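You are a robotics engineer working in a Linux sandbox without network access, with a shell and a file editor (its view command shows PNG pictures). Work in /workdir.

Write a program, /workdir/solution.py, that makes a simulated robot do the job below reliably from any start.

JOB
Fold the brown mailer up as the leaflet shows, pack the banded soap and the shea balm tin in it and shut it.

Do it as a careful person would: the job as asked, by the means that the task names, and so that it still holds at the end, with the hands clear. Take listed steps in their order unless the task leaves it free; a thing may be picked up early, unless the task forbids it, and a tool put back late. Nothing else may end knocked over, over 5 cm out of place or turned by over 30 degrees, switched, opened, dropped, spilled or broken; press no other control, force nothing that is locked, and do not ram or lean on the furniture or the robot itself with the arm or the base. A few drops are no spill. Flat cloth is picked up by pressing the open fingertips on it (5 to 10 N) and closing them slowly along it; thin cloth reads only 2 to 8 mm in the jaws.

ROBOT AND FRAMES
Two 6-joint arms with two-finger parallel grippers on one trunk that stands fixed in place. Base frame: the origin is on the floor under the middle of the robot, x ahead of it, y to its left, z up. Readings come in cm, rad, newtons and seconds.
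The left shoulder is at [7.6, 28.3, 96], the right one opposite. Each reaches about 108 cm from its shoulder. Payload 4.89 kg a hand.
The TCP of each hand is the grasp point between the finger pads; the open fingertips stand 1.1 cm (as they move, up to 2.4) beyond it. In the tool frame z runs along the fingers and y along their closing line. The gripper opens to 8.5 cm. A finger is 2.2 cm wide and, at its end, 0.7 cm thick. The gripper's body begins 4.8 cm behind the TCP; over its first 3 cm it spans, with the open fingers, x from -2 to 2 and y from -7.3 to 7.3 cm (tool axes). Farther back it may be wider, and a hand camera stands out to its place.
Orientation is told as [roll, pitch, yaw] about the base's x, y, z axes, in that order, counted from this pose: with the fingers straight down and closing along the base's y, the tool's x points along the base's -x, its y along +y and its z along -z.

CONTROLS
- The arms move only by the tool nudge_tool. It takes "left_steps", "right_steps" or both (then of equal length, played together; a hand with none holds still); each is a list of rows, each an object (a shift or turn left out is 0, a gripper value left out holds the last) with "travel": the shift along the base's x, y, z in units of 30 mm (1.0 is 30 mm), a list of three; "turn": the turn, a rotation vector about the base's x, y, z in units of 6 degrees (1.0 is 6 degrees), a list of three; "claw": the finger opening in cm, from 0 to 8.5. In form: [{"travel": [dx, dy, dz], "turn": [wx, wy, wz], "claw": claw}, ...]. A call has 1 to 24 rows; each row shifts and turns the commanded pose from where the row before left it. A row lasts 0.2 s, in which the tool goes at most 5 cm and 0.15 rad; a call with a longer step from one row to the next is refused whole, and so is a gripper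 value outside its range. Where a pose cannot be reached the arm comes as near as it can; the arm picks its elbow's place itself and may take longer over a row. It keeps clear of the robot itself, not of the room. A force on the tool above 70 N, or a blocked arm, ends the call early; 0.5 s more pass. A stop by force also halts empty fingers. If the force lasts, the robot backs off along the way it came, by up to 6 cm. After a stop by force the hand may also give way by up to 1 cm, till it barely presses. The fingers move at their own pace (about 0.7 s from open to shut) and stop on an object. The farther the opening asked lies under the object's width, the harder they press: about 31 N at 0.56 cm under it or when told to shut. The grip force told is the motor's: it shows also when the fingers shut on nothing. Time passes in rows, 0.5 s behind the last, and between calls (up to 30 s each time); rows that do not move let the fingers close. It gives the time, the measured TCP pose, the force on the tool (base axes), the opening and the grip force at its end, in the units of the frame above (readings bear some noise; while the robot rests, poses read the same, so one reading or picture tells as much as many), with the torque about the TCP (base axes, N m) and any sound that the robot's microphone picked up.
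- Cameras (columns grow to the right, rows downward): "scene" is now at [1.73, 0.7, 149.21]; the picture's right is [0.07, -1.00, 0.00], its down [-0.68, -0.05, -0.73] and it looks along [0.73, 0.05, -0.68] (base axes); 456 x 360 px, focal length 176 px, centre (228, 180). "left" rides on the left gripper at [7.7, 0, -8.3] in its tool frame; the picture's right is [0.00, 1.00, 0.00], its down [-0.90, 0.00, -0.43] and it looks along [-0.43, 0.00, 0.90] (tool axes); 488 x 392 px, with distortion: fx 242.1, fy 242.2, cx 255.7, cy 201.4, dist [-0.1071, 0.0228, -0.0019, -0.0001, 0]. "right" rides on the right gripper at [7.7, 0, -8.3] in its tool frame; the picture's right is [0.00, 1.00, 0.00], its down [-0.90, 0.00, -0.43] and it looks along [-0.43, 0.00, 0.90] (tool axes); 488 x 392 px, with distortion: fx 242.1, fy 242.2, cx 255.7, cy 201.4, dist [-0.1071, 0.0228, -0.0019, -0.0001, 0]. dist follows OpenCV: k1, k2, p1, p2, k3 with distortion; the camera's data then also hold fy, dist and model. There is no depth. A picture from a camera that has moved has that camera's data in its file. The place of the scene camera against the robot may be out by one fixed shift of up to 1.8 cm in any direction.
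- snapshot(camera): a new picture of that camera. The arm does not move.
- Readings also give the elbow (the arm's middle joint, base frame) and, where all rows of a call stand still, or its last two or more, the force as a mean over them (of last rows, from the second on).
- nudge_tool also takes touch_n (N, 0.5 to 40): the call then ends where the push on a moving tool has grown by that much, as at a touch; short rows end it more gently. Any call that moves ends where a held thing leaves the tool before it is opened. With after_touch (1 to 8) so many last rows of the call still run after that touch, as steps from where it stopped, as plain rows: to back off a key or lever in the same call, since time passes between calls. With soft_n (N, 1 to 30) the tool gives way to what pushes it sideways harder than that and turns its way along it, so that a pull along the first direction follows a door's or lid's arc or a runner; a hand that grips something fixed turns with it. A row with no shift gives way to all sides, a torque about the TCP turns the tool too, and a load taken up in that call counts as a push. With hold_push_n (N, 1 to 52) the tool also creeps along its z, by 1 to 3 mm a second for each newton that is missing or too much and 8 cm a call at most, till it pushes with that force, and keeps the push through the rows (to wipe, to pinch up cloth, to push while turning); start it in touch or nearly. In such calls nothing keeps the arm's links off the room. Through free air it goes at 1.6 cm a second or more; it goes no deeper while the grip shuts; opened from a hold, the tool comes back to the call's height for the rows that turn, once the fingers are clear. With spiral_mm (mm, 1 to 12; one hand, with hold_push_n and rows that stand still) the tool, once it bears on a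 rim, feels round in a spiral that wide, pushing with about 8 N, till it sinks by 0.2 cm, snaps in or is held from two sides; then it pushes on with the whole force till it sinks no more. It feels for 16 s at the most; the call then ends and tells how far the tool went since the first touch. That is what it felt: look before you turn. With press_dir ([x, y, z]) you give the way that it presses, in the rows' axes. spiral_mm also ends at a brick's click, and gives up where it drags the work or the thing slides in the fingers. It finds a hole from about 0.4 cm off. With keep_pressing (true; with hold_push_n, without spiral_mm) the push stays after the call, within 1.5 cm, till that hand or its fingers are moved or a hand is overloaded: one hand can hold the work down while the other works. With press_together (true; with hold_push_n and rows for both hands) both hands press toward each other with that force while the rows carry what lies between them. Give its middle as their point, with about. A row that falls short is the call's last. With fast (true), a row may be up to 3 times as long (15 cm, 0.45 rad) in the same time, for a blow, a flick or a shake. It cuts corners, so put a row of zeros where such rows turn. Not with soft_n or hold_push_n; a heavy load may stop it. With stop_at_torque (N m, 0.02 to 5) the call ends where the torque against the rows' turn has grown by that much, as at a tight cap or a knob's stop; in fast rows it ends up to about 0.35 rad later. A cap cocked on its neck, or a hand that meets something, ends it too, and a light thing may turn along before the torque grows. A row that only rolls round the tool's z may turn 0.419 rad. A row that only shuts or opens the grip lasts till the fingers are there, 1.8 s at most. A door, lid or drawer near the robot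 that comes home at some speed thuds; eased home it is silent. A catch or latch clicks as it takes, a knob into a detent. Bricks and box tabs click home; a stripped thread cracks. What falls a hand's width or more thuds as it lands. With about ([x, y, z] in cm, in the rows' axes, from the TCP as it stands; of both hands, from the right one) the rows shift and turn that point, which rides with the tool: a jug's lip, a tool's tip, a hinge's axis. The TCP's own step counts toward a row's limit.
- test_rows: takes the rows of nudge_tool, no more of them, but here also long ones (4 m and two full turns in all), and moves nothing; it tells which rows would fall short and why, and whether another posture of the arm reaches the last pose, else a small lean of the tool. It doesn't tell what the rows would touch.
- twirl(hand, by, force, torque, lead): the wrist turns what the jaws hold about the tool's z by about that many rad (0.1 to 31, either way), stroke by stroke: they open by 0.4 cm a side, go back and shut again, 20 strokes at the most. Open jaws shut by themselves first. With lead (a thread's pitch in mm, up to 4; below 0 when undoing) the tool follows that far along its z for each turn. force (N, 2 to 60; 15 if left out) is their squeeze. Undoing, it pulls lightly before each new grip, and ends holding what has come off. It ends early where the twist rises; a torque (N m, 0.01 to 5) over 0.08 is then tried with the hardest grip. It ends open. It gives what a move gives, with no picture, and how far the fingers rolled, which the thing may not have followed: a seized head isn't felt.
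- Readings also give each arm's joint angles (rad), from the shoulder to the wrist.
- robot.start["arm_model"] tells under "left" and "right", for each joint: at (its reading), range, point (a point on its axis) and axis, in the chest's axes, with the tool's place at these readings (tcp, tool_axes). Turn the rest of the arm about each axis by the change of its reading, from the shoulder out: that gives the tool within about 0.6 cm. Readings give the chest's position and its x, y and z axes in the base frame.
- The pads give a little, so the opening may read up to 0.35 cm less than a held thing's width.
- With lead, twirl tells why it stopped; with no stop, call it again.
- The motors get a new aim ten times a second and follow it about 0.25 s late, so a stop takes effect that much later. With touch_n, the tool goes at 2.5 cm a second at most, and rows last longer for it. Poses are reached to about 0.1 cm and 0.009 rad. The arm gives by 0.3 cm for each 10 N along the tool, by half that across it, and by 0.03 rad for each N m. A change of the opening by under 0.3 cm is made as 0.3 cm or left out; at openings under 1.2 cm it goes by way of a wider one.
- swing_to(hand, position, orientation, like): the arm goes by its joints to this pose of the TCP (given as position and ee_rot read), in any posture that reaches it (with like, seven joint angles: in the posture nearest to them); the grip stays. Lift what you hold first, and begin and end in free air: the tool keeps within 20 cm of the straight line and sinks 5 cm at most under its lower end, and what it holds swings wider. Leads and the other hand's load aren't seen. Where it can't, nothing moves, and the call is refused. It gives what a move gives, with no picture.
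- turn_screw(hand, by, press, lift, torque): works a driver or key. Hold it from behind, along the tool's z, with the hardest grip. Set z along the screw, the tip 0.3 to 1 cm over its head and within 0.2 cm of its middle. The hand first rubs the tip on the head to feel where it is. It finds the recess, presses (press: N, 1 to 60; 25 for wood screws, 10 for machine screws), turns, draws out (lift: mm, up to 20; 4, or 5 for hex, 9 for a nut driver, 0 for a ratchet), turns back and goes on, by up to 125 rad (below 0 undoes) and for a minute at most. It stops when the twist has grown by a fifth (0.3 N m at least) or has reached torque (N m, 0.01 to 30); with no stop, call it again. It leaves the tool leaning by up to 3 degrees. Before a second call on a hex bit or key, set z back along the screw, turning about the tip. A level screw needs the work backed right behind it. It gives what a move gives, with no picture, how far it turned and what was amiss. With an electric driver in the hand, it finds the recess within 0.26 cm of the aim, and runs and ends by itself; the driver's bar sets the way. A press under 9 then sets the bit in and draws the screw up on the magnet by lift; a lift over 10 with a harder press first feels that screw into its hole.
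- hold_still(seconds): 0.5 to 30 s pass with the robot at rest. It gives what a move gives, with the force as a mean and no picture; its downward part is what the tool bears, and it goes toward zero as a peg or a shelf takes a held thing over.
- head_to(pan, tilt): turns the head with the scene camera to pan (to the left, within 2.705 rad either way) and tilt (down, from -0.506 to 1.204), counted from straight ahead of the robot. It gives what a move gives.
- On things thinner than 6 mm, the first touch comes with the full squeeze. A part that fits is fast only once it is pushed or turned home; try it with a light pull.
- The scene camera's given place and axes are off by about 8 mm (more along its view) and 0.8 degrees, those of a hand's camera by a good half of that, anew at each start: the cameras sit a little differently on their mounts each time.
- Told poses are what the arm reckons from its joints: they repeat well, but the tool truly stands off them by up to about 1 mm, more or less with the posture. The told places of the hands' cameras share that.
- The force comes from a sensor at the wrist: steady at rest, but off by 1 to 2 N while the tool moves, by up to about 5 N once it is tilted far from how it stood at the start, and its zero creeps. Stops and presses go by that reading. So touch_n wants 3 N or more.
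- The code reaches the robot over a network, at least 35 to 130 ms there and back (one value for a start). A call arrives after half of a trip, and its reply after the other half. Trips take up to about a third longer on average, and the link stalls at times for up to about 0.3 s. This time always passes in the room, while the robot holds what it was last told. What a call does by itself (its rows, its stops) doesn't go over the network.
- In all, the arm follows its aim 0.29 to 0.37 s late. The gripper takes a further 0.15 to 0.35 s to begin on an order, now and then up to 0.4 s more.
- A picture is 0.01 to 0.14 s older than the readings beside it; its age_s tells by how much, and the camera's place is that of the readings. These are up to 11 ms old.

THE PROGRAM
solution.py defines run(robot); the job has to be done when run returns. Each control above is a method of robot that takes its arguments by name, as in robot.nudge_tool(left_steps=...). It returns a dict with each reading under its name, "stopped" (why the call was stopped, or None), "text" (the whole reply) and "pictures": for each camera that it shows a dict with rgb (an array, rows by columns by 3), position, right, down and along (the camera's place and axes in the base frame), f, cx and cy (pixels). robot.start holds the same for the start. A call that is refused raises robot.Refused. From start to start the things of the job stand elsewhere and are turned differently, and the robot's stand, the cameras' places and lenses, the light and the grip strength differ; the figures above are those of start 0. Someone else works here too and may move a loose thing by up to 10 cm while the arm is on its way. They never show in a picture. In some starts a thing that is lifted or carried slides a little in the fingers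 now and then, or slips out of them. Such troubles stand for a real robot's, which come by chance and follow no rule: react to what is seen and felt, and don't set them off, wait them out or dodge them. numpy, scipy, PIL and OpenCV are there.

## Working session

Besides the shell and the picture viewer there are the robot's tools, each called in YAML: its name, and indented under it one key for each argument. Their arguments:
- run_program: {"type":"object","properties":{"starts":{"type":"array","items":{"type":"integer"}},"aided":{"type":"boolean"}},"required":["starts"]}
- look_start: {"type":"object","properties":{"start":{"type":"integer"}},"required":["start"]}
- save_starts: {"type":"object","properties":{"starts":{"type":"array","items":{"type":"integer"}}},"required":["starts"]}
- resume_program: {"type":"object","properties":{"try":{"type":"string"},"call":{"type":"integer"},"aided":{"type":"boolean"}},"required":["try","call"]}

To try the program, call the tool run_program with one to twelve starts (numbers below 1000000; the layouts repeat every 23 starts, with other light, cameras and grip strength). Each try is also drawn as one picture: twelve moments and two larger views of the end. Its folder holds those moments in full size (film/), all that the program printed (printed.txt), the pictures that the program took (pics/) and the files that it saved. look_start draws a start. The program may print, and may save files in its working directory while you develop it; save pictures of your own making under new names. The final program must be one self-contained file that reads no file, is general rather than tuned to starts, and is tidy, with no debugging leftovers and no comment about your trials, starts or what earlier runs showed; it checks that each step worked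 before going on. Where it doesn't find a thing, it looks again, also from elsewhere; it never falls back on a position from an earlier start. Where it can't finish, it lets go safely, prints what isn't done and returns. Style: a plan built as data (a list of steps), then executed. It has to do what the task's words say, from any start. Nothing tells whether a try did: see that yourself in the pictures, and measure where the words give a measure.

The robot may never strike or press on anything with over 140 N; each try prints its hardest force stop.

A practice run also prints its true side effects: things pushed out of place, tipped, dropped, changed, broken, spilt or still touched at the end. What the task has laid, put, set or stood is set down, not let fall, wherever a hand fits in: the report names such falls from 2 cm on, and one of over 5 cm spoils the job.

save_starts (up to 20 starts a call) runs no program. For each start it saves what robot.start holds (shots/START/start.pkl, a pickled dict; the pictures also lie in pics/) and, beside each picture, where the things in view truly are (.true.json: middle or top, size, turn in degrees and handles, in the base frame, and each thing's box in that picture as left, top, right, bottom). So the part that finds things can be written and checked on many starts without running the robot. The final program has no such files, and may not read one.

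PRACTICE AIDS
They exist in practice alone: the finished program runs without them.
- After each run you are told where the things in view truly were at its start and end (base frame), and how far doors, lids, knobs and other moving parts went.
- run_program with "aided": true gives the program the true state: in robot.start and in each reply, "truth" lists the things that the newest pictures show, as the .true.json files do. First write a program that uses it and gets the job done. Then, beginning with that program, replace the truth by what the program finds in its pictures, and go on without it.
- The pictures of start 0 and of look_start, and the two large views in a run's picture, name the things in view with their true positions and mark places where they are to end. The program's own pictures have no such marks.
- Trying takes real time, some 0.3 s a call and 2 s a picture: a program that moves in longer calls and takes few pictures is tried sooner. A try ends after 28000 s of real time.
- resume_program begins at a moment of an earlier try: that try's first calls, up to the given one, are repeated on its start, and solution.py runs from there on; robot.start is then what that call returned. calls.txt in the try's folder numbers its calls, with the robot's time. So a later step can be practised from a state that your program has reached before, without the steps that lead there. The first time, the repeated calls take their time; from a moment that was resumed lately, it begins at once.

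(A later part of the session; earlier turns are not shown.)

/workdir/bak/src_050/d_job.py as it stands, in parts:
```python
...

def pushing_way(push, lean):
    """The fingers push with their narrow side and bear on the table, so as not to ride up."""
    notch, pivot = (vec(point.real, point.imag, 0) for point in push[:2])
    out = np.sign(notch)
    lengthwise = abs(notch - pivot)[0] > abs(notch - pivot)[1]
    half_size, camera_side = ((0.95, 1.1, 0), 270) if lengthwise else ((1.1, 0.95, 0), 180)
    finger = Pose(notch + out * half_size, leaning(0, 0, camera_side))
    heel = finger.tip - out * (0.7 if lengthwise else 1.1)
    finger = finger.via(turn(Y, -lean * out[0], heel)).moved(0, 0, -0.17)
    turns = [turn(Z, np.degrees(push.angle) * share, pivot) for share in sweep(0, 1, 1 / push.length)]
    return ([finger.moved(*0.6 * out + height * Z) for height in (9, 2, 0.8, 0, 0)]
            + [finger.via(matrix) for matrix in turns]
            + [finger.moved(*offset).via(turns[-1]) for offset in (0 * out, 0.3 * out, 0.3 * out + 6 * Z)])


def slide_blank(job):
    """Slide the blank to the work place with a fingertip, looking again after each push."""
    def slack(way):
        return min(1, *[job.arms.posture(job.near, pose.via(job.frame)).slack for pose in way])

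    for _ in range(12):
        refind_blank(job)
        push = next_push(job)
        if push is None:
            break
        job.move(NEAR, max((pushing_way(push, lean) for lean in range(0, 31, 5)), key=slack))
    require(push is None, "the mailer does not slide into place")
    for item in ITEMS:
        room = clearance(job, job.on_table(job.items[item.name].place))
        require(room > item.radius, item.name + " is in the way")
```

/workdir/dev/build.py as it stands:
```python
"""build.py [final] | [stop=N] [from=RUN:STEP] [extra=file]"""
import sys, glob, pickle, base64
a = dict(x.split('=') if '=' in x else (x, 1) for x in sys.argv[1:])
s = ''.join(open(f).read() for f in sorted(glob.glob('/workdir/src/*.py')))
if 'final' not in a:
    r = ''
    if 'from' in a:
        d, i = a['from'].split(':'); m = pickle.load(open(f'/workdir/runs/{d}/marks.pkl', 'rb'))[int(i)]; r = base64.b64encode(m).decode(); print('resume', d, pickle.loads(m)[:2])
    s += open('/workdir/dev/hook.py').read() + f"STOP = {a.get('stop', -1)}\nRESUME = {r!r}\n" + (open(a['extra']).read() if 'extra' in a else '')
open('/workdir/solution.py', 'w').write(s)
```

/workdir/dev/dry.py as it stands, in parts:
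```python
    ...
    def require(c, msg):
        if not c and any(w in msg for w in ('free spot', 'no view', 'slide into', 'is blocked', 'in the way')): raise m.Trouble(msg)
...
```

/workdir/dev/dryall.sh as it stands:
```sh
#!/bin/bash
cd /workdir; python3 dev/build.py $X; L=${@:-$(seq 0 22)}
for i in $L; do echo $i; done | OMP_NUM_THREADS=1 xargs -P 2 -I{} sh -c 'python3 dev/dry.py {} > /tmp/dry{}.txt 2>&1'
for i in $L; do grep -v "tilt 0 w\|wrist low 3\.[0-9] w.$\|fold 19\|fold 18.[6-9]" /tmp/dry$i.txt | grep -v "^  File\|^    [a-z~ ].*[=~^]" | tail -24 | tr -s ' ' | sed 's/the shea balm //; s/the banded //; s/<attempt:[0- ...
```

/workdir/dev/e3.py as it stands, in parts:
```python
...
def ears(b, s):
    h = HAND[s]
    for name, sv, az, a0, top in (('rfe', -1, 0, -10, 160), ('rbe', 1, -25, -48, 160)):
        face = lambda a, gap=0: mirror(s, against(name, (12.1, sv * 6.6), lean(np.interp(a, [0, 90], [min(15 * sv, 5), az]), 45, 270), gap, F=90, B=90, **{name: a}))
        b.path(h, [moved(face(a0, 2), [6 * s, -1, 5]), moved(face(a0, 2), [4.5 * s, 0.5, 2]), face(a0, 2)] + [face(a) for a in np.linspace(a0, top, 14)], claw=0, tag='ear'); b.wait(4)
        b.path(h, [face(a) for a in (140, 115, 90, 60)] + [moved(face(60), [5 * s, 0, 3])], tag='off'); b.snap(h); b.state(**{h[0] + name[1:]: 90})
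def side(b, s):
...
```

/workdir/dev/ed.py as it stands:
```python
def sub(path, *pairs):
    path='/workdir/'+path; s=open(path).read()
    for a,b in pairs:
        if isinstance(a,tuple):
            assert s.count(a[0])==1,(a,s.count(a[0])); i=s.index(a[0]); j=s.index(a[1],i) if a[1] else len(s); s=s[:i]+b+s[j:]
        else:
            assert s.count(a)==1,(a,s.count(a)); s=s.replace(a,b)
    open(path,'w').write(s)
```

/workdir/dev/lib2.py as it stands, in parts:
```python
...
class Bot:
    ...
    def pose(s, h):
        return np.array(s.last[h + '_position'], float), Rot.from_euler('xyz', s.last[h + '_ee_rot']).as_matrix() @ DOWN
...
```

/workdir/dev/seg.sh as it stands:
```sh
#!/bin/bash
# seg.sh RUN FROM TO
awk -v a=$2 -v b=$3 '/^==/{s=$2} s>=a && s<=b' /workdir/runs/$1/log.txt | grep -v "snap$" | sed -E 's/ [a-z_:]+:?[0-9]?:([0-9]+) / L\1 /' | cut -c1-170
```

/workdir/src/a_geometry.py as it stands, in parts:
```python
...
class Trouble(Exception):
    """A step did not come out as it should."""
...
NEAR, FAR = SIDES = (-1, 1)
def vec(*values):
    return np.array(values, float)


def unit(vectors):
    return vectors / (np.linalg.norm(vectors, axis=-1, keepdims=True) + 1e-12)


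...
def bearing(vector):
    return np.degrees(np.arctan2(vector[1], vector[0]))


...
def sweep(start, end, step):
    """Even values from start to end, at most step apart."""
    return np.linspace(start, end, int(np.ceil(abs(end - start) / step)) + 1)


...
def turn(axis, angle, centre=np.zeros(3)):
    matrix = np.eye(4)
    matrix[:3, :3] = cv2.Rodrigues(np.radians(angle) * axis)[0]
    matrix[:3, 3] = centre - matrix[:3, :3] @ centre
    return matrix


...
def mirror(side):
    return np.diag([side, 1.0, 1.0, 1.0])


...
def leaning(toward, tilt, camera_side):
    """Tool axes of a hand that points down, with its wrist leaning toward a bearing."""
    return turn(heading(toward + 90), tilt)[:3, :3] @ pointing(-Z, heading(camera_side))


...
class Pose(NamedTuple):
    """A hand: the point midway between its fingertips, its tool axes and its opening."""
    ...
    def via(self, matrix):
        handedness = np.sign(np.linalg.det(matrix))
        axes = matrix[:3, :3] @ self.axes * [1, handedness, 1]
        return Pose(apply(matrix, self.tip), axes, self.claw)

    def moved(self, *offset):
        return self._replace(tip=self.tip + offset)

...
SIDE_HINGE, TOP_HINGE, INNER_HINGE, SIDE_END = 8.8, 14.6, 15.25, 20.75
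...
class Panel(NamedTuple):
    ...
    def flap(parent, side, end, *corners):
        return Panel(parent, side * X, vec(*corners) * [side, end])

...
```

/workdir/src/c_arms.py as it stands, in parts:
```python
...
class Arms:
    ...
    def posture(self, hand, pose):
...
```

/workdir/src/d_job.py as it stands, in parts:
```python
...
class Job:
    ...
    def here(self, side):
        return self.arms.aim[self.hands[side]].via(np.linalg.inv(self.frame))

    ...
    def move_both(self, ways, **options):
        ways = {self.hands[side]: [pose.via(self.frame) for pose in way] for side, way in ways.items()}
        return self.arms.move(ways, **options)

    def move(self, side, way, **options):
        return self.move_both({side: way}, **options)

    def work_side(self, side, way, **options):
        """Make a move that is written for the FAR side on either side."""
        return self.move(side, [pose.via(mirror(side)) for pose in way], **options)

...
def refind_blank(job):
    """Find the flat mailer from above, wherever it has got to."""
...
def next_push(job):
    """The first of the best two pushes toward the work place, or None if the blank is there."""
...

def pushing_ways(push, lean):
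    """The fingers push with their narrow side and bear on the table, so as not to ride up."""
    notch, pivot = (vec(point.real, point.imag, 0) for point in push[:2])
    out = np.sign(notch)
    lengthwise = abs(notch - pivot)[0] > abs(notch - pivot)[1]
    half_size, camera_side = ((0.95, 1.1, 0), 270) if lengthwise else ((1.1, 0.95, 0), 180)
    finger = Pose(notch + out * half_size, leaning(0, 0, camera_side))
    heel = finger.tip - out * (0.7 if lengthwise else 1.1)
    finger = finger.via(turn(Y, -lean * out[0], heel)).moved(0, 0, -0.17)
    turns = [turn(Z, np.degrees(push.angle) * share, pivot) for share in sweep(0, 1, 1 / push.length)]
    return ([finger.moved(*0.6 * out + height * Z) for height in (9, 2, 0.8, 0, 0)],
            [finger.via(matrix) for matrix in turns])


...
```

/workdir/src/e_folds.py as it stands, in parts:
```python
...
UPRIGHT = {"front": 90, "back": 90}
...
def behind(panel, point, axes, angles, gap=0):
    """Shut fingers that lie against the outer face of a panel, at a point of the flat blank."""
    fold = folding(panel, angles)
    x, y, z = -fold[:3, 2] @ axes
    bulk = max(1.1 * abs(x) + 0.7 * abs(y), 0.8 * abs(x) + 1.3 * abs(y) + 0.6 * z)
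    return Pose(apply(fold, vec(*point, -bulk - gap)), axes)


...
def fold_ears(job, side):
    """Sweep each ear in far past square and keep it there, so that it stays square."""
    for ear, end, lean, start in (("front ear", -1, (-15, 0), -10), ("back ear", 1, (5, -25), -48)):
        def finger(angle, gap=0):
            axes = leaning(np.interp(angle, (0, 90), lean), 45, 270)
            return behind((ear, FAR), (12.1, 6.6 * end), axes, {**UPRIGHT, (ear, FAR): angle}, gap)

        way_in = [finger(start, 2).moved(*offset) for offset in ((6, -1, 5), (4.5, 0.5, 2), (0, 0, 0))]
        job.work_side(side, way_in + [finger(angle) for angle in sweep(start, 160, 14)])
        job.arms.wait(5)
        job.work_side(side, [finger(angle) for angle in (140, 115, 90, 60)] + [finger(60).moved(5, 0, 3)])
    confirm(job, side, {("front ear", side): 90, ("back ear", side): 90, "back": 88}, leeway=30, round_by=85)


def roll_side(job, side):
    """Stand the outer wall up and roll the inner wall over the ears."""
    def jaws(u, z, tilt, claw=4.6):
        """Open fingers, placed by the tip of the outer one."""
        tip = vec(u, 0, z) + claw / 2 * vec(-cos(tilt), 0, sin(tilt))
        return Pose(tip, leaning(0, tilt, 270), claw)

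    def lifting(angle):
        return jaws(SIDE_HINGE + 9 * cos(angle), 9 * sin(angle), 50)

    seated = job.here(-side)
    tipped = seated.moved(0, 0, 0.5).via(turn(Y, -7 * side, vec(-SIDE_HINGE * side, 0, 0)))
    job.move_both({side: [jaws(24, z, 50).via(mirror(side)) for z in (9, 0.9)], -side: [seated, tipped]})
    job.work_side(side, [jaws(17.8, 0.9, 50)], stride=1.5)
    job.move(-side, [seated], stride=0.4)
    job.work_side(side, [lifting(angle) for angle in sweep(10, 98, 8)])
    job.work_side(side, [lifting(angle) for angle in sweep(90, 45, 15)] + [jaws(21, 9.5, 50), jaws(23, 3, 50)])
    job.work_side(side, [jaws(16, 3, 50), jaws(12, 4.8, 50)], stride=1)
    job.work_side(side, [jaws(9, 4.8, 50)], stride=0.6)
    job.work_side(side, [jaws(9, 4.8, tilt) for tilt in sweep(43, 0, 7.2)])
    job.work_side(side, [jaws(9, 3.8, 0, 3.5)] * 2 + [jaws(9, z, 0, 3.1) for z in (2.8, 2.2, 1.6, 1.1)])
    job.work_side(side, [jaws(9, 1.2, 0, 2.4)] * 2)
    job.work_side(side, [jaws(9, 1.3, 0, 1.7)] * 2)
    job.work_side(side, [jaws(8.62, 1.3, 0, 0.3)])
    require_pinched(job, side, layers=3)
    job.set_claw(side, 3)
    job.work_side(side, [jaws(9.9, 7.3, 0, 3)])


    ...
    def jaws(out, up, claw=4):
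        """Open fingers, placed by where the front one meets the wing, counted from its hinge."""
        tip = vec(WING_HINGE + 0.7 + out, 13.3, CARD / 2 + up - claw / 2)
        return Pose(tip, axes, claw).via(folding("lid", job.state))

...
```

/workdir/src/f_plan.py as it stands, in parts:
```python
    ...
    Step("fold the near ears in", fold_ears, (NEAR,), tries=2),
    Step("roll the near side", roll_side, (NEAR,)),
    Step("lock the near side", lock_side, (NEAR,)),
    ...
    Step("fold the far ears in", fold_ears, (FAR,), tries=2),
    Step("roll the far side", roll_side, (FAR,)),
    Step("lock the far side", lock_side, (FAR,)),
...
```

```bash
cd /workdir && python3 - <<'EOF'
exec(open('dev/ed.py').read())
sub('src/d_job.py',
 (('def pushing_ways(push, lean):', None), '''def pushing_way(push, lean):
    """The fingers start beside the notch and push with their narrow side."""
    notch, pivot = (vec(point.real, point.imag, 0) for point in push[:2])
    out = np.sign(notch)
    lengthwise = abs(notch - pivot)[0] > abs(notch - pivot)[1]
    half_size, camera_side = ((0.95, 1.1, 0), 270) if lengthwise else ((1.1, 0.95, 0), 180)
    finger = Pose(notch + out * half_size, leaning(0, 0, camera_side))
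    heel = finger.tip - out * (0.7 if lengthwise else 1.1)
    finger = finger.via(turn(Y, -lean * out[0], heel))
    angles = np.degrees(push.angle) * sweep(0, 1, 1 / push.length)
    return [finger.moved(*0.6 * out)] + [finger.via(turn(Z, angle, pivot)) for angle in angles]


def slide_blank(job):
    """Slide the blank to the work place with a fingertip, looking again after each push.

    The fingertip just touches the table, so as not to ride up on the card."""
    def slack(way):
        poses = [pose.via(job.frame) for pose in (way[0].moved(0, 0, 9), *way)]
        return min(1, *[job.arms.posture(job.near, pose).slack for pose in poses])

    for _ in range(12):
        refind_blank(job)
        push = next_push(job)
        if push is None:
            job.station = np.linalg.inv(job.table) @ job.frame
            return
        start, *stroke = max((pushing_way(push, lean) for lean in range(4, 31, 4)), key=slack)
        job.move(NEAR, [start.moved(0, 0, height) for height in (9, 2, 0.9, 0.7)])
        job.move(NEAR, [start.moved(0, 0, -0.4)] * 3, stride=0.2, touch_n=4)
        level = job.here(NEAR).tip[2] - start.tip[2] - 0.08
        job.move(NEAR, [pose.moved(0, 0, level) for pose in stroke], stride=0.4)
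        eased = job.here(NEAR).moved(*0.4 * unit(stroke[-2].tip - stroke[-1].tip) + 0.3 * Z)
        job.move(NEAR, [eased, eased.moved(0, 0, 6)])
    raise Trouble("the mailer does not slide into place")
'''))
sub('src/e_folds.py',
 ('''        def finger(angle, gap=0):
            axes = leaning(np.interp(angle, (0, 90), lean), 45, 270)
            return behind((ear, FAR), (12.1, 6.6 * end), axes, {**UPRIGHT, (ear, FAR): angle}, gap)

        way_in = [finger(start, 2).moved(*offset) for offset in ((6, -1, 5), (4.5, 0.5, 2), (0, 0, 0))]
''', '''        def finger(angle, u=12.1, gap=0):
            axes = leaning(np.interp(angle, (0, 90), lean), 45, 270)
            return behind((ear, FAR), (u, 6.6 * end), axes, {**UPRIGHT, (ear, FAR): angle}, gap)

        way_in = [finger(start, gap=2).moved(*offset) for offset in ((6, -1, 5), (4.5, 0.5, 2), (0, 0, 0))]
'''),
 ('''        job.work_side(side, [finger(angle) for angle in (140, 115, 90, 60)] + [finger(60).moved(5, 0, 3)])
''', '''        way_out = [finger(140), finger(115, u=11.5), finger(90, u=11.5), finger(60)]
        job.work_side(side, way_out + [finger(60).moved(5, 0, 3)])
'''),
 (('    seated = job.here(-side)\n', '    job.work_side(side, [lifting(angle) for angle in sweep(10, 98, 8)])'), '''    seated = job.here(-side)
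    fulcrum = SIDE_HINGE if ("inner", -side) in job.state else SIDE_END
    tilt = bearing((fulcrum + SIDE_END, 3.1))
    tipped = seated.moved(0, 0, 0.5).via(turn(Y, -tilt * side, vec(-fulcrum * side, 0, 0)))
    way_in = [jaws(24, z, 50).via(mirror(side)) for z in (9, 0.9)]
    job.move_both({side: way_in, -side: [seated, tipped]})
    blocked = job.work_side(side, [jaws(17.8, 0.9, 50)], touch_n=8)
    if blocked:
        job.move(side, way_in[::-1])
    job.move(-side, [seated], stride=0.4)
    require(not blocked, "the fingers did not get under the flap")
'''),
 ('''    """Stand the outer wall up and roll the inner wall over the ears."""
''', '''    """Stand the outer wall up and roll the inner wall over the ears.

    The other hand tips the mailer, so that a finger gets under the flap."""
'''))
sub('src/f_plan.py', ('roll_side, (NEAR,)),', 'roll_side, (NEAR,), tries=3),'), ('roll_side, (FAR,)),', 'roll_side, (FAR,), tries=3),'))
EOF
dev/dryall.sh 2>&1 | cut -c1-330
```

```text
dry 0 left 255 calls 478 s shoulders [-42. -56.] [ 39. -78.]|
dry 1 left 263 calls 500 s shoulders [-43. -63.] [ 38. -85.]|
dry 2 left 268 calls 522 s shoulders [-43. -62.] [ 39. -84.]|
dry 3 left 269 calls 522 s shoulders [-37. -55.] [ 43. -81.]|
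 guard left #256 6 [-1. 7. 21.] slack -2|dry 4 left 268 calls 520 s shoulders [-46. -64.] [ 36. -86.]|
dry 5 left 257 calls 491 s shoulders [-38. -59.] [ 43. -81.]|
dry 6 left 269 calls 513 s shoulders [-40. -55.] [ 41. -77.]|
dry 7 left 263 calls 504 s shoulders [-44. -57.] [ 37. -79.]|
dry 8 left 262 calls 506 s shoulders [-38. -60.] [ 43. -81.]|
dry 9 left 256 calls 487 s shoulders [-38. -65.] [ 44. -87.]|
dry 10 left 261 calls 497 s shoulders [-42. -56.] [ 39. -78.]|
dry 11 left 256 calls 484 s shoulders [-42. -56.] [ 39. -78.]|
#73 press_on:1195<press_on_base:1291: left wrist low 2.5 w1|#81 press_on:1195<press_on_base:1291: left wrist low 2.5 w1|dry 12 right 255 calls 498 s shoulders [ 53. -71.] [-23. -36.]|
dry 13 left 276 calls 542 s shoulders [-44. -57.] [ 37. -79.]|
dry 14 left 261 calls 497 s shoulders [-41. -62.] [ 40. -83.]|
dry 15 left 254 calls 480 s shoulders [-44. -63.] [ 37. -85.]|
dry 16 left 256 calls 488 s shoulders [-44. -57.] [ 37. -79.]|
dry 17 left 261 calls 499 s shoulders [-42. -56.] [ 39. -78.]|
dry 18 left 255 calls 477 s shoulders [-42. -56.] [ 39. -78.]|
dry 19 left 262 calls 504 s shoulders [-42. -56.] [ 39. -78.]|
dry 20 left 276 calls 552 s shoulders [-38. -58.] [ 43. -81.]|
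 guard right #89 4 [-9. 8. 11.] slack 64| guard right #89 6 [-9. 7. 11.] slack 64| guard right #89 6 [-9. 6. 12.] slack 64| guard right #90 6 [-9. 6. 12.] slack 64| guard right #90 6 [-9. 7. 11.] slack 64|#107 raise_front_wall:1364: left plate 1.8 w2|dry 21 right 271 calls 534 s shoulders [ 44. -67.] [-32. -32.]|
dry 22 left 261 calls 496 s shoulders [-42. -56.] [ 39. -78.]|
```

```bash
cd /workdir && python3 dev/build.py
```

```text
(no output)
```

run_program:
  starts: [13,21,3,15,20,2]
  aided: true

```text
start 13: the program ran to its end; ended at 706 s after 301 calls; force stops 0; side effects: none; picture: runs/054_start13/film.png
truly, at the start (base frame, cm): brown mailer middle [72.2, 18.9, 74.2], turned -21.0 degrees; banded soap middle [95.1, -6.5, 75.0], turned -119.0 degrees; brown mailer inside top [72.4, 19.3, 74.3], turned -21.0 degrees; shea balm tin middle [102.7, 16.1, 74.9], turned -137.0 degrees; brown mailer left lid wing middle [68.9, 37.4, 74.2], turned to -0.0 degrees (shut 90.0, open 0.0); brown mailer left back ear middle [65.1, 30.2, 74.2], turned to -0.0 degrees (shut 90.0, open 0.0); brown mailer lid middle [78.0, 33.8, 74.2], turned to 0.0 degrees (shut 90.0, open 0.0); brown mailer tuck flap middle [80.7, 40.8, 74.1], turned to 0.0 degrees (shut 90.0, open 0.0); gift tray middle [53.0, 49.5, 75.4], turned -45.0 degrees; brown mailer back wall middle [75.2, 26.5, 74.2], turned to -0.0 degrees (shut 90.0, open 0.0); brown mailer left outer wall middle [61.3, 23.2, 74.2], turned to -0.0 degrees (shut 90.0, open 0.0); brown mailer left wall top middle [58.3, 24.4, 74.2], turned to -0.0 degrees (shut 90.0, open 0.0); brown mailer left inner wall middle [55.3, 25.5, 74.2], turned to -0.0 degrees (shut 90.0, open 0.0); brown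 mailer right lid wing middle [87.2, 30.3, 74.2], turned to -0.0 degrees (shut 90.0, open 0.0); mailer leaflet middle [100.1, 46.6, 87.3], turned -43.0 degrees; brown mailer right back ear middle [85.1, 22.4, 74.2], turned to -0.0 degrees (shut 90.0, open 0.0)
truly, at the end (base frame, cm): brown mailer right wall top middle [77.0, 7.3, 79.9], turned to 93.4 degrees (shut 90.0, open 0.0); brown mailer right outer wall middle [77.1, 6.9, 77.1], turned to 89.5 degrees (shut 90.0, open 0.0); brown mailer right inner wall middle [76.9, 7.6, 77.1], turned to 85.9 degrees (shut 90.0, open 0.0); brown mailer right lid wing middle [76.8, 8.2, 77.6], turned to 93.8 degrees (shut 90.0, open 0.0); brown mailer front wall middle [69.7, 14.1, 77.0], turned to 89.3 degrees (shut 90.0, open 0.0); brown mailer lid middle [74.7, 15.5, 79.7], turned to 91.5 degrees (shut 90.0, open 0.0); brown mailer left wall top middle [72.4, 23.7, 79.9], turned to 92.5 degrees (shut 90.0, open 0.0); brown mailer back wall middle [79.6, 16.8, 77.1], turned to 91.1 degrees (shut 90.0, open 0.0); brown mailer left lid wing middle [72.8, 22.8, 77.6], turned to 92.7 degrees (shut 90.0, open 0.0); brown mailer left outer wall middle [72.3, 24.0, 77.1], turned to 89.5 degrees (shut 90.0, open 0.0); gift tray middle [53.0, 49.5, 75.4], turned -45.0 degrees
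truly, parts that move: brown mailer left lid wing turns from 90 (shut) to 0 (open) degrees: -0 at the start, -7.7 to 159.2 on the way, 92.7 at the end; brown mailer left back ear turns from 90 (shut) to 0 (open) degrees: -0 at the start, -77 to 156.9 on the way, 89.5 at the end; brown mailer lid turns from 90 (shut) to 0 (open) degrees: 0 at the start, -47.8 to 91.5 on the way, 91.5 at the end; brown mailer tuck flap turns from 90 (shut) to 0 (open) degrees: 0 at the start, -2.8 to 112 on the way, 88 at the end; brown mailer back wall turns from 90 (shut) to 0 (open) degrees: -0 at the start, -4 to 160.6 on the way, 91.1 at the end; brown mailer left outer wall turns from 90 (shut) to 0 (open) degrees: -0 at the start, -0.1 to 90.5 on the way, 89.5 at the end; brown mailer left wall top turns from 90 (shut) to 0 (open) degrees: -0 at the start, -0 to 98.8 on the way, 92.5 at the end; brown mailer left inner wall turns from 90 (shut) to 0 (open) degrees: -0 at the start, -0 to 108.3 on the way, 86.7 at the end
clear the mailer's way: the banded soap is not in the fingers
pack the soap: the banded soap is not in the fingers

start 21: the program ran to its end; ended at 652 s after 271 calls; force stops 0; side effects: none; picture: runs/054_start21/film.png
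truly, at the start (base frame, cm): brown mailer middle [57.0, -3.4, 74.2], turned -93.0 degrees; banded soap middle [69.3, -40.2, 75.0], turned 84.0 degrees; brown mailer inside top [57.4, -3.4, 74.3], turned -93.0 degrees; shea balm tin middle [63.4, -27.9, 74.9], turned 72.0 degrees; brown mailer left outer wall middle [57.5, 8.3, 74.2], turned to -0.0 degrees (shut 90.0, open 0.0); brown mailer left wall top middle [57.7, 11.5, 74.2], turned to -0.0 degrees (shut 90.0, open 0.0); brown mailer left front ear middle [49.6, 7.7, 74.2], turned to -0.0 degrees (shut 90.0, open 0.0); brown mailer right inner wall middle [56.2, -21.5, 74.2], turned to -0.0 degrees (shut 90.0, open 0.0); brown mailer left back ear middle [65.4, 7.0, 74.2], turned to -0.0 degrees (shut 90.0, open 0.0); brown mailer left inner wall middle [57.8, 14.7, 74.2], turned to -0.0 degrees (shut 90.0, open 0.0); brown mailer front wall middle [49.0, -3.1, 74.2], turned to -0.0 degrees (shut 90.0, open 0.0); brown mailer back wall middle [65.1, -3.8, 74.2], turned to -0.0 degrees (shut 90.0, open 0.0); brown mailer right wall top middle [56.3, -18.4, 74.2], turned to -0.0 degrees (shut 90.0, open 0.0); brown mailer left lid wing middle [73.4, 5.7, 74.2], turned to -0.0 degrees (shut 90.0, open 0.0); brown mailer right outer wall middle [56.5, -15.2, 74.2], turned to -0.0 degrees (shut 90.0, open 0.0); brown mailer lid middle [72.9, -4.1, 74.2], turned to 0.0 degrees (shut 90.0, open 0.0)
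truly, at the end (base frame, cm): brown mailer middle [53.2, -25.3, 74.1], turned -89.0 degrees; brown mailer left wall top middle [53.1, -16.8, 79.9], turned to 93.3 degrees (shut 90.0, open 0.0); brown mailer left front ear middle [50.1, -16.9, 76.9], turned to 89.7 degrees (shut 90.0, open 0.0); brown mailer left outer wall middle [53.1, -16.5, 77.1], turned to 89.5 degrees (shut 90.0, open 0.0); brown mailer left lid wing middle [53.2, -17.7, 77.6], turned to 91.9 degrees (shut 90.0, open 0.0); brown mailer left inner wall middle [53.1, -17.2, 77.1], turned to 86.0 degrees (shut 90.0, open 0.0); brown mailer front wall middle [48.0, -25.4, 77.0], turned to 89.4 degrees (shut 90.0, open 0.0); brown mailer lid middle [53.2, -25.3, 79.7], turned to 91.4 degrees (shut 90.0, open 0.0); brown mailer tuck flap middle [48.3, -25.4, 77.0], turned to 88.1 degrees (shut 90.0, open 0.0); brown mailer back wall middle [58.3, -25.3, 77.1], turned to 91.0 degrees (shut 90.0, open 0.0); brown mailer right wall top middle [53.3, -33.9, 79.9], turned to 92.9 degrees (shut 90.0, open 0.0); brown mailer right lid wing middle [53.4, -32.9, 77.6], turned to 93.0 degrees (shut 90.0, open 0.0); brown mailer right inner wall middle [53.2, -33.5, 77.1], turned to 86.4 degrees (shut 90.0, open 0.0); brown mailer right outer wall middle [53.3, -34.2, 77.1], turned to 89.5 degrees (shut 90.0, open 0.0); gift tray middle [62.5, 27.5, 75.4], turned -90.0 degrees
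truly, parts that move: brown mailer left outer wall turns from 90 (shut) to 0 (open) degrees: -0 at the start, -0.1 to 90.5 on the way, 89.5 at the end; brown mailer left wall top turns from 90 (shut) to 0 (open) degrees: -0 at the start, -0 to 98.8 on the way, 93.3 at the end; brown mailer left front ear turns from 90 (shut) to 0 (open) degrees: -0 at the start, -14.4 to 160 on the way, 89.7 at the end; brown mailer right inner wall turns from 90 (shut) to 0 (open) degrees: -0 at the start, -0 to 108.5 on the way, 86.4 at the end; brown mailer left back ear turns from 90 (shut) to 0 (open) degrees: -0 at the start, -78.2 to 155.9 on the way, 89.5 at the end; brown mailer left inner wall turns from 90 (shut) to 0 (open) degrees: -0 at the start, -0 to 106.4 on the way, 86 at the end; brown mailer front wall turns from 90 (shut) to 0 (open) degrees: -0 at the start, -5.5 to 141.7 on the way, 89.4 at the end; brown mailer back wall turns from 90 (shut) to 0 (open) degrees: -0 at the start, -5.6 to 161 on the way, 91 at the end

start 3: the program ran to its end; ended at 625 s after 261 calls; force stops 0; side effects: none; picture: runs/054_start3/film.png
truly, at the start (base frame, cm): brown mailer middle [70.0, 28.4, 74.2], turned -21.0 degrees; banded soap middle [92.9, 14.0, 75.0], turned -98.0 degrees; brown mailer inside top [70.2, 28.8, 74.3], turned -21.0 degrees; shea balm tin middle [100.5, 23.0, 74.9], turned -171.0 degrees; brown mailer left inner wall middle [53.2, 35.1, 74.2], turned to -0.0 degrees (shut 90.0, open 0.0); brown mailer left wall top middle [56.1, 33.9, 74.2], turned to -0.0 degrees (shut 90.0, open 0.0); brown mailer left outer wall middle [59.1, 32.8, 74.2], turned to -0.0 degrees (shut 90.0, open 0.0); brown mailer left front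 ear middle [57.1, 25.0, 74.2], turned to -0.0 degrees (shut 90.0, open 0.0); brown mailer left back ear middle [62.9, 39.7, 74.2], turned to -0.0 degrees (shut 90.0, open 0.0); brown mailer left lid wing middle [66.8, 46.9, 74.2], turned to -0.0 degrees (shut 90.0, open 0.0); brown mailer front wall middle [67.1, 21.0, 74.2], turned to -0.0 degrees (shut 90.0, open 0.0); gift tray middle [49.5, 60.1, 75.4], turned -45.0 degrees; brown mailer back wall middle [73.0, 36.0, 74.2], turned to -0.0 degrees (shut 90.0, open 0.0); brown mailer lid middle [75.9, 43.3, 74.2], turned to 0.0 degrees (shut 90.0, open 0.0); brown mailer right front ear middle [77.1, 17.2, 74.2], turned to -0.0 degrees (shut 90.0, open 0.0); brown mailer tuck flap middle [78.6, 50.3, 74.2], turned to 0.0 degrees (shut 90.0, open 0.0)
truly, at the end (base frame, cm): brown mailer right wall top middle [73.6, 17.4, 80.0], turned to 89.8 degrees (shut 90.0, open 0.0); brown mailer right outer wall middle [73.7, 17.1, 77.1], turned to 89.5 degrees (shut 90.0, open 0.0); brown mailer right inner wall middle [73.5, 17.8, 77.1], turned to 89.5 degrees (shut 90.0, open 0.0); brown mailer right lid wing middle [73.4, 18.4, 77.6], turned to 94.2 degrees (shut 90.0, open 0.0); brown mailer front wall middle [66.2, 24.1, 77.0], turned to 89.3 degrees (shut 90.0, open 0.0); brown mailer lid middle [71.2, 25.6, 79.7], turned to 91.4 degrees (shut 90.0, open 0.0); brown mailer left wall top middle [68.7, 33.7, 79.9], turned to 92.7 degrees (shut 90.0, open 0.0); brown mailer back wall middle [76.0, 27.1, 77.1], turned to 91.1 degrees (shut 90.0, open 0.0); brown mailer left lid wing middle [69.0, 32.8, 77.6], turned to 94.4 degrees (shut 90.0, open 0.0); brown mailer left outer wall middle [68.6, 34.1, 77.1], turned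 to 89.5 degrees (shut 90.0, open 0.0); gift tray middle [49.5, 60.1, 75.4], turned -45.0 degrees
truly, parts that move: brown mailer left inner wall turns from 90 (shut) to 0 (open) degrees: -0 at the start, -0 to 108.6 on the way, 86.6 at the end; brown mailer left wall top turns from 90 (shut) to 0 (open) degrees: -0 at the start, -0 to 98.9 on the way, 92.7 at the end; brown mailer left outer wall turns from 90 (shut) to 0 (open) degrees: -0 at the start, -0.1 to 90.5 on the way, 89.5 at the end; brown mailer left front ear turns from 90 (shut) to 0 (open) degrees: -0 at the start, -9.1 to 159.3 on the way, 89.4 at the end; brown mailer left back ear turns from 90 (shut) to 0 (open) degrees: -0 at the start, -76.7 to 154.6 on the way, 89.5 at the end; brown mailer left lid wing turns from 90 (shut) to 0 (open) degrees: -0 at the start, -9.3 to 161.4 on the way, 94.4 at the end; brown mailer front wall turns from 90 (shut) to 0 (open) degrees: -0 at the start, -4.8 to 139.2 on the way, 89.3 at the end; brown mailer back wall turns from 90 (shut) to 0 (open) degrees: -0 at the start, -3.5 to 160.5 on the way, 91.1 at the end

start 15: the program ran to its end; ended at 574 s after 248 calls; force stops 0; side effects: none; picture: runs/054_start15/film.png
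truly, at the start (base frame, cm): brown mailer middle [80.2, 17.6, 74.2], turned -55.0 degrees; banded soap middle [103.3, 19.2, 75.2], turned -66.0 degrees; brown mailer inside top [80.5, 17.8, 74.3], turned -55.0 degrees; shea balm tin middle [85.6, 2.9, 75.2], turned 139.0 degrees; brown mailer right front ear middle [79.9, 4.3, 74.2], turned to 0.0 degrees (shut 90.0, open 0.0); brown mailer front wall middle [73.7, 13.0, 74.1], turned to 0.0 degrees (shut 90.0, open 0.0); brown mailer left front ear middle [67.6, 21.8, 74.1], turned to -0.0 degrees (shut 90.0, open 0.0); brown mailer right inner wall middle [90.7, 2.8, 74.1], turned to 0.0 degrees (shut 90.0, open 0.0); brown mailer right wall top middle [88.9, 5.4, 74.1], turned to 0.0 degrees (shut 90.0, open 0.0); brown mailer left inner wall middle [69.8, 32.4, 74.2], turned to -0.0 degrees (shut 90.0, open 0.0); brown mailer right outer wall middle [87.0, 8.0, 74.1], turned to -0.0 degrees (shut 90.0, open 0.0); brown mailer left wall top middle [71.6, 29.8, 74.2], turned to -0.0 degrees (shut 90.0, open 0.0); brown mailer left outer wall middle [73.4, 27.2, 74.2], turned to -0.0 degrees (shut 90.0, open 0.0)
truly, at the end (base frame, cm): brown mailer right wall top middle [82.0, 9.0, 80.0], turned to 89.0 degrees (shut 90.0, open 0.0); brown mailer right outer wall middle [82.1, 8.7, 77.1], turned to 89.5 degrees (shut 90.0, open 0.0); brown mailer right inner wall middle [81.9, 9.4, 77.1], turned to 90.3 degrees (shut 90.0, open 0.0); brown mailer right lid wing middle [81.9, 10.0, 77.6], turned to 92.7 degrees (shut 90.0, open 0.0); brown mailer front wall middle [74.7, 15.9, 77.0], turned to 89.3 degrees (shut 90.0, open 0.0); brown mailer lid middle [79.8, 17.3, 79.7], turned to 91.4 degrees (shut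 90.0, open 0.0); brown mailer left wall top middle [77.5, 25.5, 79.9], turned to 92.7 degrees (shut 90.0, open 0.0); brown mailer back wall middle [84.7, 18.6, 77.1], turned to 91.1 degrees (shut 90.0, open 0.0); brown mailer left lid wing middle [77.8, 24.6, 77.6], turned to 93.2 degrees (shut 90.0, open 0.0); brown mailer left outer wall middle [77.4, 25.8, 77.1], turned to 89.5 degrees (shut 90.0, open 0.0)
truly, parts that move: brown mailer right front ear turns from 90 (shut) to 0 (open) degrees: 0 at the start, -12.4 to 157.8 on the way, 89.4 at the end; brown mailer front wall turns from 90 (shut) to 0 (open) degrees: 0 at the start, -5.4 to 140.8 on the way, 89.3 at the end; brown mailer left front ear turns from 90 (shut) to 0 (open) degrees: -0 at the start, -12.4 to 160.8 on the way, 89.4 at the end; brown mailer right inner wall turns from 90 (shut) to 0 (open) degrees: 0 at the start, 0 to 108.2 on the way, 90.3 at the end; brown mailer right wall top turns from 90 (shut) to 0 (open) degrees: 0 at the start, 0 to 98.8 on the way, 89 at the end; brown mailer left inner wall turns from 90 (shut) to 0 (open) degrees: -0 at the start, -0 to 108.1 on the way, 86.5 at the end; brown mailer right outer wall turns from 90 (shut) to 0 (open) degrees: -0 at the start, -0 to 90.5 on the way, 89.5 at the end; brown mailer left wall top turns from 90 (shut) to 0 (open) degrees: -0 at the start, -0 to 98.8 on the way, 92.7 at the end

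start 20: the program ran to its end; ended at 634 s after 281 calls; force stops 0; side effects: none; picture: runs/054_start20/film.png
truly, at the start (base frame, cm): brown mailer middle [76.2, 25.5, 74.2], turned -12.0 degrees; banded soap middle [93.7, 4.8, 75.0], turned 117.0 degrees; brown mailer inside top [76.3, 25.8, 74.3], turned -12.0 degrees; shea balm tin middle [105.5, 21.7, 74.9], turned -47.0 degrees; brown mailer left lid wing middle [69.8, 43.1, 74.2], turned to -0.0 degrees (shut 90.0, open 0.0); brown mailer left back ear middle [67.2, 35.4, 74.2], turned to -0.0 degrees (shut 90.0, open 0.0); brown mailer lid middle [79.4, 41.1, 74.2], turned to 0.0 degrees (shut 90.0, open 0.0); brown mailer left wall top middle [61.5, 28.5, 74.2], turned to -0.0 degrees (shut 90.0, open 0.0); brown mailer left outer wall middle [64.7, 27.8, 74.2], turned to -0.0 degrees (shut 90.0, open 0.0); brown mailer left inner wall middle [58.4, 29.1, 74.2], turned to -0.0 degrees (shut 90.0, open 0.0); brown mailer back wall middle [77.8, 33.4, 74.2], turned to -0.0 degrees (shut 90.0, open 0.0); brown mailer tuck flap middle [80.9, 48.4, 74.1], turned to 0.0 degrees (shut 90.0, open 0.0); gift tray middle [49.5, 60.1, 75.4], turned -45.0 degrees; brown mailer left front ear middle [64.1, 19.9, 74.2], turned to -0.0 degrees (shut 90.0, open 0.0); brown mailer right lid wing middle [89.0, 39.1, 74.2], turned to -0.0 degrees (shut 90.0, open 0.0); brown mailer right back ear middle [88.3, 31.0, 74.2], turned to -0.0 degrees (shut 90.0, open 0.0)
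truly, at the end (base frame, cm): brown mailer middle [74.0, 23.1, 74.1], turned -74.0 degrees; banded soap middle [84.0, 65.5, 75.0], turned 156.0 degrees; brown mailer inside top [74.4, 23.2, 74.3], turned -74.0 degrees; shea balm tin middle [69.9, 55.9, 74.9], turned -26.0 degrees; mailer leaflet middle [106.1, 46.0, 87.3], turned -47.0 degrees; brown mailer left lid wing middle [77.2, 31.8, 85.4], turned to 94.1 degrees (shut 90.0, open 0.0); gift tray middle [49.5, 60.1, 75.4], turned -45.0 degrees; brown mailer tuck flap middle [81.7, 25.2, 91.0], turned to 61.0 degrees (shut 90.0, open 0.0); brown mailer lid middle [81.1, 25.0, 84.5], turned to -25.2 degrees (shut 90.0, open 0.0); brown mailer back wall middle [79.0, 24.5, 77.1], turned to 89.5 degrees (shut 90.0, open 0.0)
truly, parts that move: brown mailer left lid wing turns from 90 (shut) to 0 (open) degrees: -0 at the start, -8.1 to 161.5 on the way, 94.1 at the end; brown mailer left back ear turns from 90 (shut) to 0 (open) degrees: -0 at the start, -78.1 to 152.8 on the way, 89.4 at the end; brown mailer lid turns from 90 (shut) to 0 (open) degrees: 0 at the start, -47.3 to 9.4 on the way, -25.2 at the end; brown mailer left wall top turns from 90 (shut) to 0 (open) degrees: -0 at the start, -0 to 99.1 on the way, 93 at the end; brown mailer left outer wall turns from 90 (shut) to 0 (open) degrees: -0 at the start, -0 to 90.5 on the way, 89.5 at the end; brown mailer left inner wall turns from 90 (shut) to 0 (open) degrees: -0 at the start, -0 to 108.1 on the way, 86.3 at the end; brown mailer back wall turns from 90 (shut) to 0 (open) degrees: -0 at the start, -3.7 to 161 on the way, 89.5 at the end; brown mailer tuck flap turns from 90 (shut) to 0 (open) degrees: 0 at the start, -2.7 to 106.9 on the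 way, 61 at the end
pack the soap: the fingers came down on something
pack the soap: the banded soap is gripped askew
pack the soap: the banded soap is gripped askew
pack the soap: the banded soap is gripped askew
pack the soap: the banded soap is gripped askew

start 2: the program ran to its end; ended at 653 s after 281 calls; force stops 0; side effects: none; picture: runs/054_start2/film.png
truly, at the start (base frame, cm): brown mailer middle [79.2, 19.0, 74.2], turned -22.0 degrees; banded soap middle [98.9, 6.8, 75.2], turned 102.0 degrees; brown mailer inside top [79.4, 19.4, 74.3], turned -22.0 degrees; shea balm tin middle [90.3, -0.7, 74.9], turned -43.0 degrees; gift tray middle [53.0, 56.6, 75.4], turned -45.0 degrees; brown mailer left inner wall middle [62.4, 25.7, 74.2], turned to -0.0 degrees (shut 90.0, open 0.0); brown mailer left wall top middle [65.3, 24.6, 74.2], turned to -0.0 degrees (shut 90.0, open 0.0); brown mailer left back ear middle [72.2, 30.4, 74.2], turned to 0.0 degrees (shut 90.0, open 0.0); brown mailer left lid wing middle [76.0, 37.5, 74.1], turned to 0.0 degrees (shut 90.0, open 0.0); brown mailer left outer wall middle [68.3, 23.4, 74.2], turned to 0.0 degrees (shut 90.0, open 0.0); brown mailer left front ear middle [66.4, 15.6, 74.1], turned to 0.0 degrees (shut 90.0, open 0.0); brown mailer back wall middle [82.2, 26.5, 74.2], turned to -0.0 degrees (shut 90.0, open 0.0); brown mailer lid middle [85.1, 33.9, 74.2], turned to -0.0 degrees (shut 90.0, open 0.0); brown mailer tuck flap middle [87.9, 40.9, 74.1], turned to 0.0 degrees (shut 90.0, open 0.0)
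truly, at the end (base frame, cm): brown mailer right wall top middle [80.6, 10.2, 80.0], turned to 90.3 degrees (shut 90.0, open 0.0); brown mailer right outer wall middle [80.7, 9.9, 77.1], turned to 89.5 degrees (shut 90.0, open 0.0); brown mailer right lid wing middle [80.5, 11.1, 77.7], turned to 93.2 degrees (shut 90.0, open 0.0); brown mailer right inner wall middle [80.5, 10.6, 77.1], turned to 89.0 degrees (shut 90.0, open 0.0); brown mailer tuck flap middle [73.6, 17.1, 77.2], turned to 89.2 degrees (shut 90.0, open 0.0); brown mailer lid middle [78.4, 18.4, 79.8], turned to 90.4 degrees (shut 90.0, open 0.0); brown mailer front wall middle [73.3, 17.0, 77.0], turned to 89.4 degrees (shut 90.0, open 0.0); brown mailer left wall top middle [76.0, 26.6, 79.9], turned to 91.5 degrees (shut 90.0, open 0.0); brown mailer left lid wing middle [76.4, 25.7, 77.7], turned to 94.8 degrees (shut 90.0, open 0.0); brown mailer left outer wall middle [75.9, 26.9, 77.1], turned to 89.5 degrees (shut 90.0, open 0.0); gift tray middle [53.0, 56.6, 75.4], turned -45.0 degrees
truly, parts that move: brown mailer left inner wall turns from 90 (shut) to 0 (open) degrees: -0 at the start, -0 to 109.5 on the way, 87.7 at the end; brown mailer left wall top turns from 90 (shut) to 0 (open) degrees: -0 at the start, -0 to 94 on the way, 91.5 at the end; brown mailer left back ear turns from 90 (shut) to 0 (open) degrees: 0 at the start, -76.8 to 154.6 on the way, 89.4 at the end; brown mailer left lid wing turns from 90 (shut) to 0 (open) degrees: 0 at the start, -7.8 to 162.9 on the way, 94.8 at the end; brown mailer left outer wall turns from 90 (shut) to 0 (open) degrees: 0 at the start, -0.1 to 90.6 on the way, 89.5 at the end; brown mailer left front ear turns from 90 (shut) to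 0 (open) degrees: 0 at the start, -11.1 to 160.2 on the way, 89.4 at the end; brown mailer back wall turns from 90 (shut) to 0 (open) degrees: -0 at the start, -3.4 to 160.5 on the way, 90.8 at the end; brown mailer lid turns from 90 (shut) to 0 (open) degrees: -0 at the start, -46.2 to 90.4 on the way, 90.4 at the end
pack the soap: the banded soap is not in the fingers
```

```bash
cd /workdir && cp -r src bak/src_054; dev/seg.sh 054_start20 28 28 | head -32; echo; grep -B7 -A7 "PRINT" runs/054_start13/log.txt runs/054_start2/log.txt -h | grep -v "snap$" | cut -c1-150
```

```text
== 28 pack the soap (call 211)
#212 L738 N(0.0 2.5 31.6)
#214 L738 N(-33.8 19.2 16.9) OFF(-0.1 -0.1 y0 t0)
#216 L738 N(-34.0 19.3 16.8)
#218 L1006 N(-34.0 16.9 5.2) w7.81 soap(-37.7 20.3 1.0 y51 t0)
#219 L1007 N(-34.0 16.9 2.0) w7.81 soap(-38.2 20.9 1.0 y51 t0) touch
PRINT pack the soap: the fingers came down on something
#220 L1562 N(-34.0 16.9 2.1) w8.51
#221 L1564 N(-34.0 16.9 13.1) w8.51
#222 L738 N(0.3 2.2 31.4)
#224 L738 N(0.1 2.5 31.7)
#226 L738 N(-33.9 19.2 16.7)
#228 L738 N(-38.1 23.3 16.8)
#230 L1006 N(-38.2 21.0 5.3) w7.88
#231 L1007 N(-38.2 21.0 1.2) w7.88
#232 L1009 N(-38.2 20.9 0.5) w4.99
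PRINT pack the soap: the banded soap is gripped askew
#234 L1561 N(-38.2 20.9 0.5) w4.99 touch
#235 L1562 N(-38.2 20.9 1.0) w7.00
#236 L1564 N(-38.2 21.0 12.0) w7.00
#237 L738 N(0.4 2.4 31.6)
#239 L738 N(-0.1 2.4 31.6) OFF(-0.1 0.1 y1 t0)
#241 L738 N(-38.3 23.3 16.8) OFF(-0.1 -0.1 y0 t0)
#243 L738 N(-38.3 23.3 16.8)
#245 L1006 N(-38.2 21.0 5.2) w7.83
#246 L1007 N(-38.2 21.0 1.1) w7.81
#247 L1009 N(-38.2 21.0 0.4) w4.99
PRINT pack the soap: the banded soap is gripped askew
#249 L1561 N(-38.2 21.0 0.4) w4.99 touch
#250 L1562 N(-38.2 21.0 0.9) w7.00
#251 L1564 N(-38.2 21.0 11.9) w7.00
#252 L738 N(0.3 2.3 31.5)

#30 look:7:738 N(0.5 1.2 46.3)
#32 look:7:738 N(26.5 -14.7 16.6)
#34 pick_u:1006 N(29.4 -15.4 5.3) w8.53 soap(25.3 -14.6 1.1 y81 t0)
#35 pick_u:1007 N(30.6 -15.6 1.6) w8.53 soap(22.0 -13.9 1.1 y81 t0)
#36 pick_u:1009 N(31.0 -15.7 0.7) w5.30
PRINT clear the mailer's way: the banded soap is not in the fingers
#37 withdr:1562 N(30.8 -15.6 1.1) w7.31
#38 withdr:1564 N(28.4 -15.2 11.6) w7.31
#39 look:7:738 N(-4.9 32.2 16.9)
#41 look:7:738 N(26.6 -14.9 16.6)
#43 look:7:738 N(0.4 1.0 46.3)
--
#234 pick_u:1006 N(-44.9 14.2 5.1) w7.79
#235 pick_u:1007 N(-44.9 14.1 1.1) w7.79
#236 pick_u:1009 N(-44.9 14.1 0.4) w5.00
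#238 carry::1021 N(-18.2 -1.2 6.5) w3.71 soap(-23.2 1.9 1.1 y102 t0) LEFT-TOOL
#239 carry::1021 N(1.7 0.2 8.3) w3.71 F(28.4 -45.5 28.0)
PRINT pack the soap: the banded soap is not in the fingers
#240 withdr:1562 N(1.7 0.2 8.7) w5.71
#241 withdr:1564 N(0.4 0.2 19.6) w5.71
#242 look:7:738 N(0.3 2.3 31.7)
#244 look:7:738 N(0.0 2.5 31.6)
#246 look:7:738 N(-45.1 16.5 16.8)
--
#215 pick_u:1006 N(-37.3 12.6 5.2) w7.83
#216 pick_u:1007 N(-37.4 12.6 1.2) w7.83
#217 pick_u:1009 N(-37.4 12.6 0.5) w4.99
#219 carry::1021 N(-16.9 -2.0 8.3) w3.72 soap(-19.5 -0.5 1.0 y89 t0) LEFT-TOOL
#220 carry::1021 N(1.8 0.2 8.3) w3.72 F(30.6 -49.8 28.0)
PRINT pack the soap: the banded soap is not in the fingers
#221 withdr:1562 N(1.7 0.2 8.6) w5.72
#222 withdr:1564 N(0.5 0.1 19.5) w5.72
#223 look:7:738 N(0.4 2.2 31.6)
#225 look:7:738 N(-0.1 2.5 31.6)
#227 look:7:738 N(-37.3 14.9 16.8)
```

```bash
cd /workdir && cat dev/sh.py
```

```text
import sys, glob, pickle
for f in sorted(glob.glob('/workdir/src/*.py')): exec(open(f).read())
from PIL import Image, ImageDraw
np.set_printoptions(precision=2,suppress=True,linewidth=200)
def shots(run=''):
    return pickle.load(open(sorted(glob.glob(f'/workdir/runs/{run}*'))[-1 if not run or '_' not in run else 0]+'/shots.pkl','rb'))
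def overlay(p,state,s=2):
    im=cv2.resize(np.ascontiguousarray(p.shot['rgb']),None,fx=s,fy=s,interpolation=cv2.INTER_CUBIC); e=Edges(p,state,3); q=e.project(e.points,state); ok=e.found&(abs(e.misses(state))<2.5)
    for a,v,f in zip(q,e.visible,ok):
        if v: cv2.circle(im,tuple(int(t) for t in np.round((a+.5)*s-.5)),1,(0,255,0) if f else (255,0,0),-1)
    return im[::-1,::-1]
def sheet(ims,cols=3,scale=1,names=None):
    ims=[Image.fromarray(np.ascontiguousarray(i)).convert('RGB') for i in ims]; w,h=[int(x*scale) for x in ims[0].size]; cols=min(cols,len(ims))
    W=Image.new('RGB',(w*cols,h*((len(ims)+cols-1)//cols)))
    for j,im in enumerate(ims):
        im=im.resize((w,h),Image.LANCZOS)
        if names: ImageDraw.Draw(im).text((4,h-14),str(names[j]),fill=(255,255,0))
        W.paste(im,(w*(j%cols),h*(j//cols)))
    W.save('/workdir/v/a.png')
```

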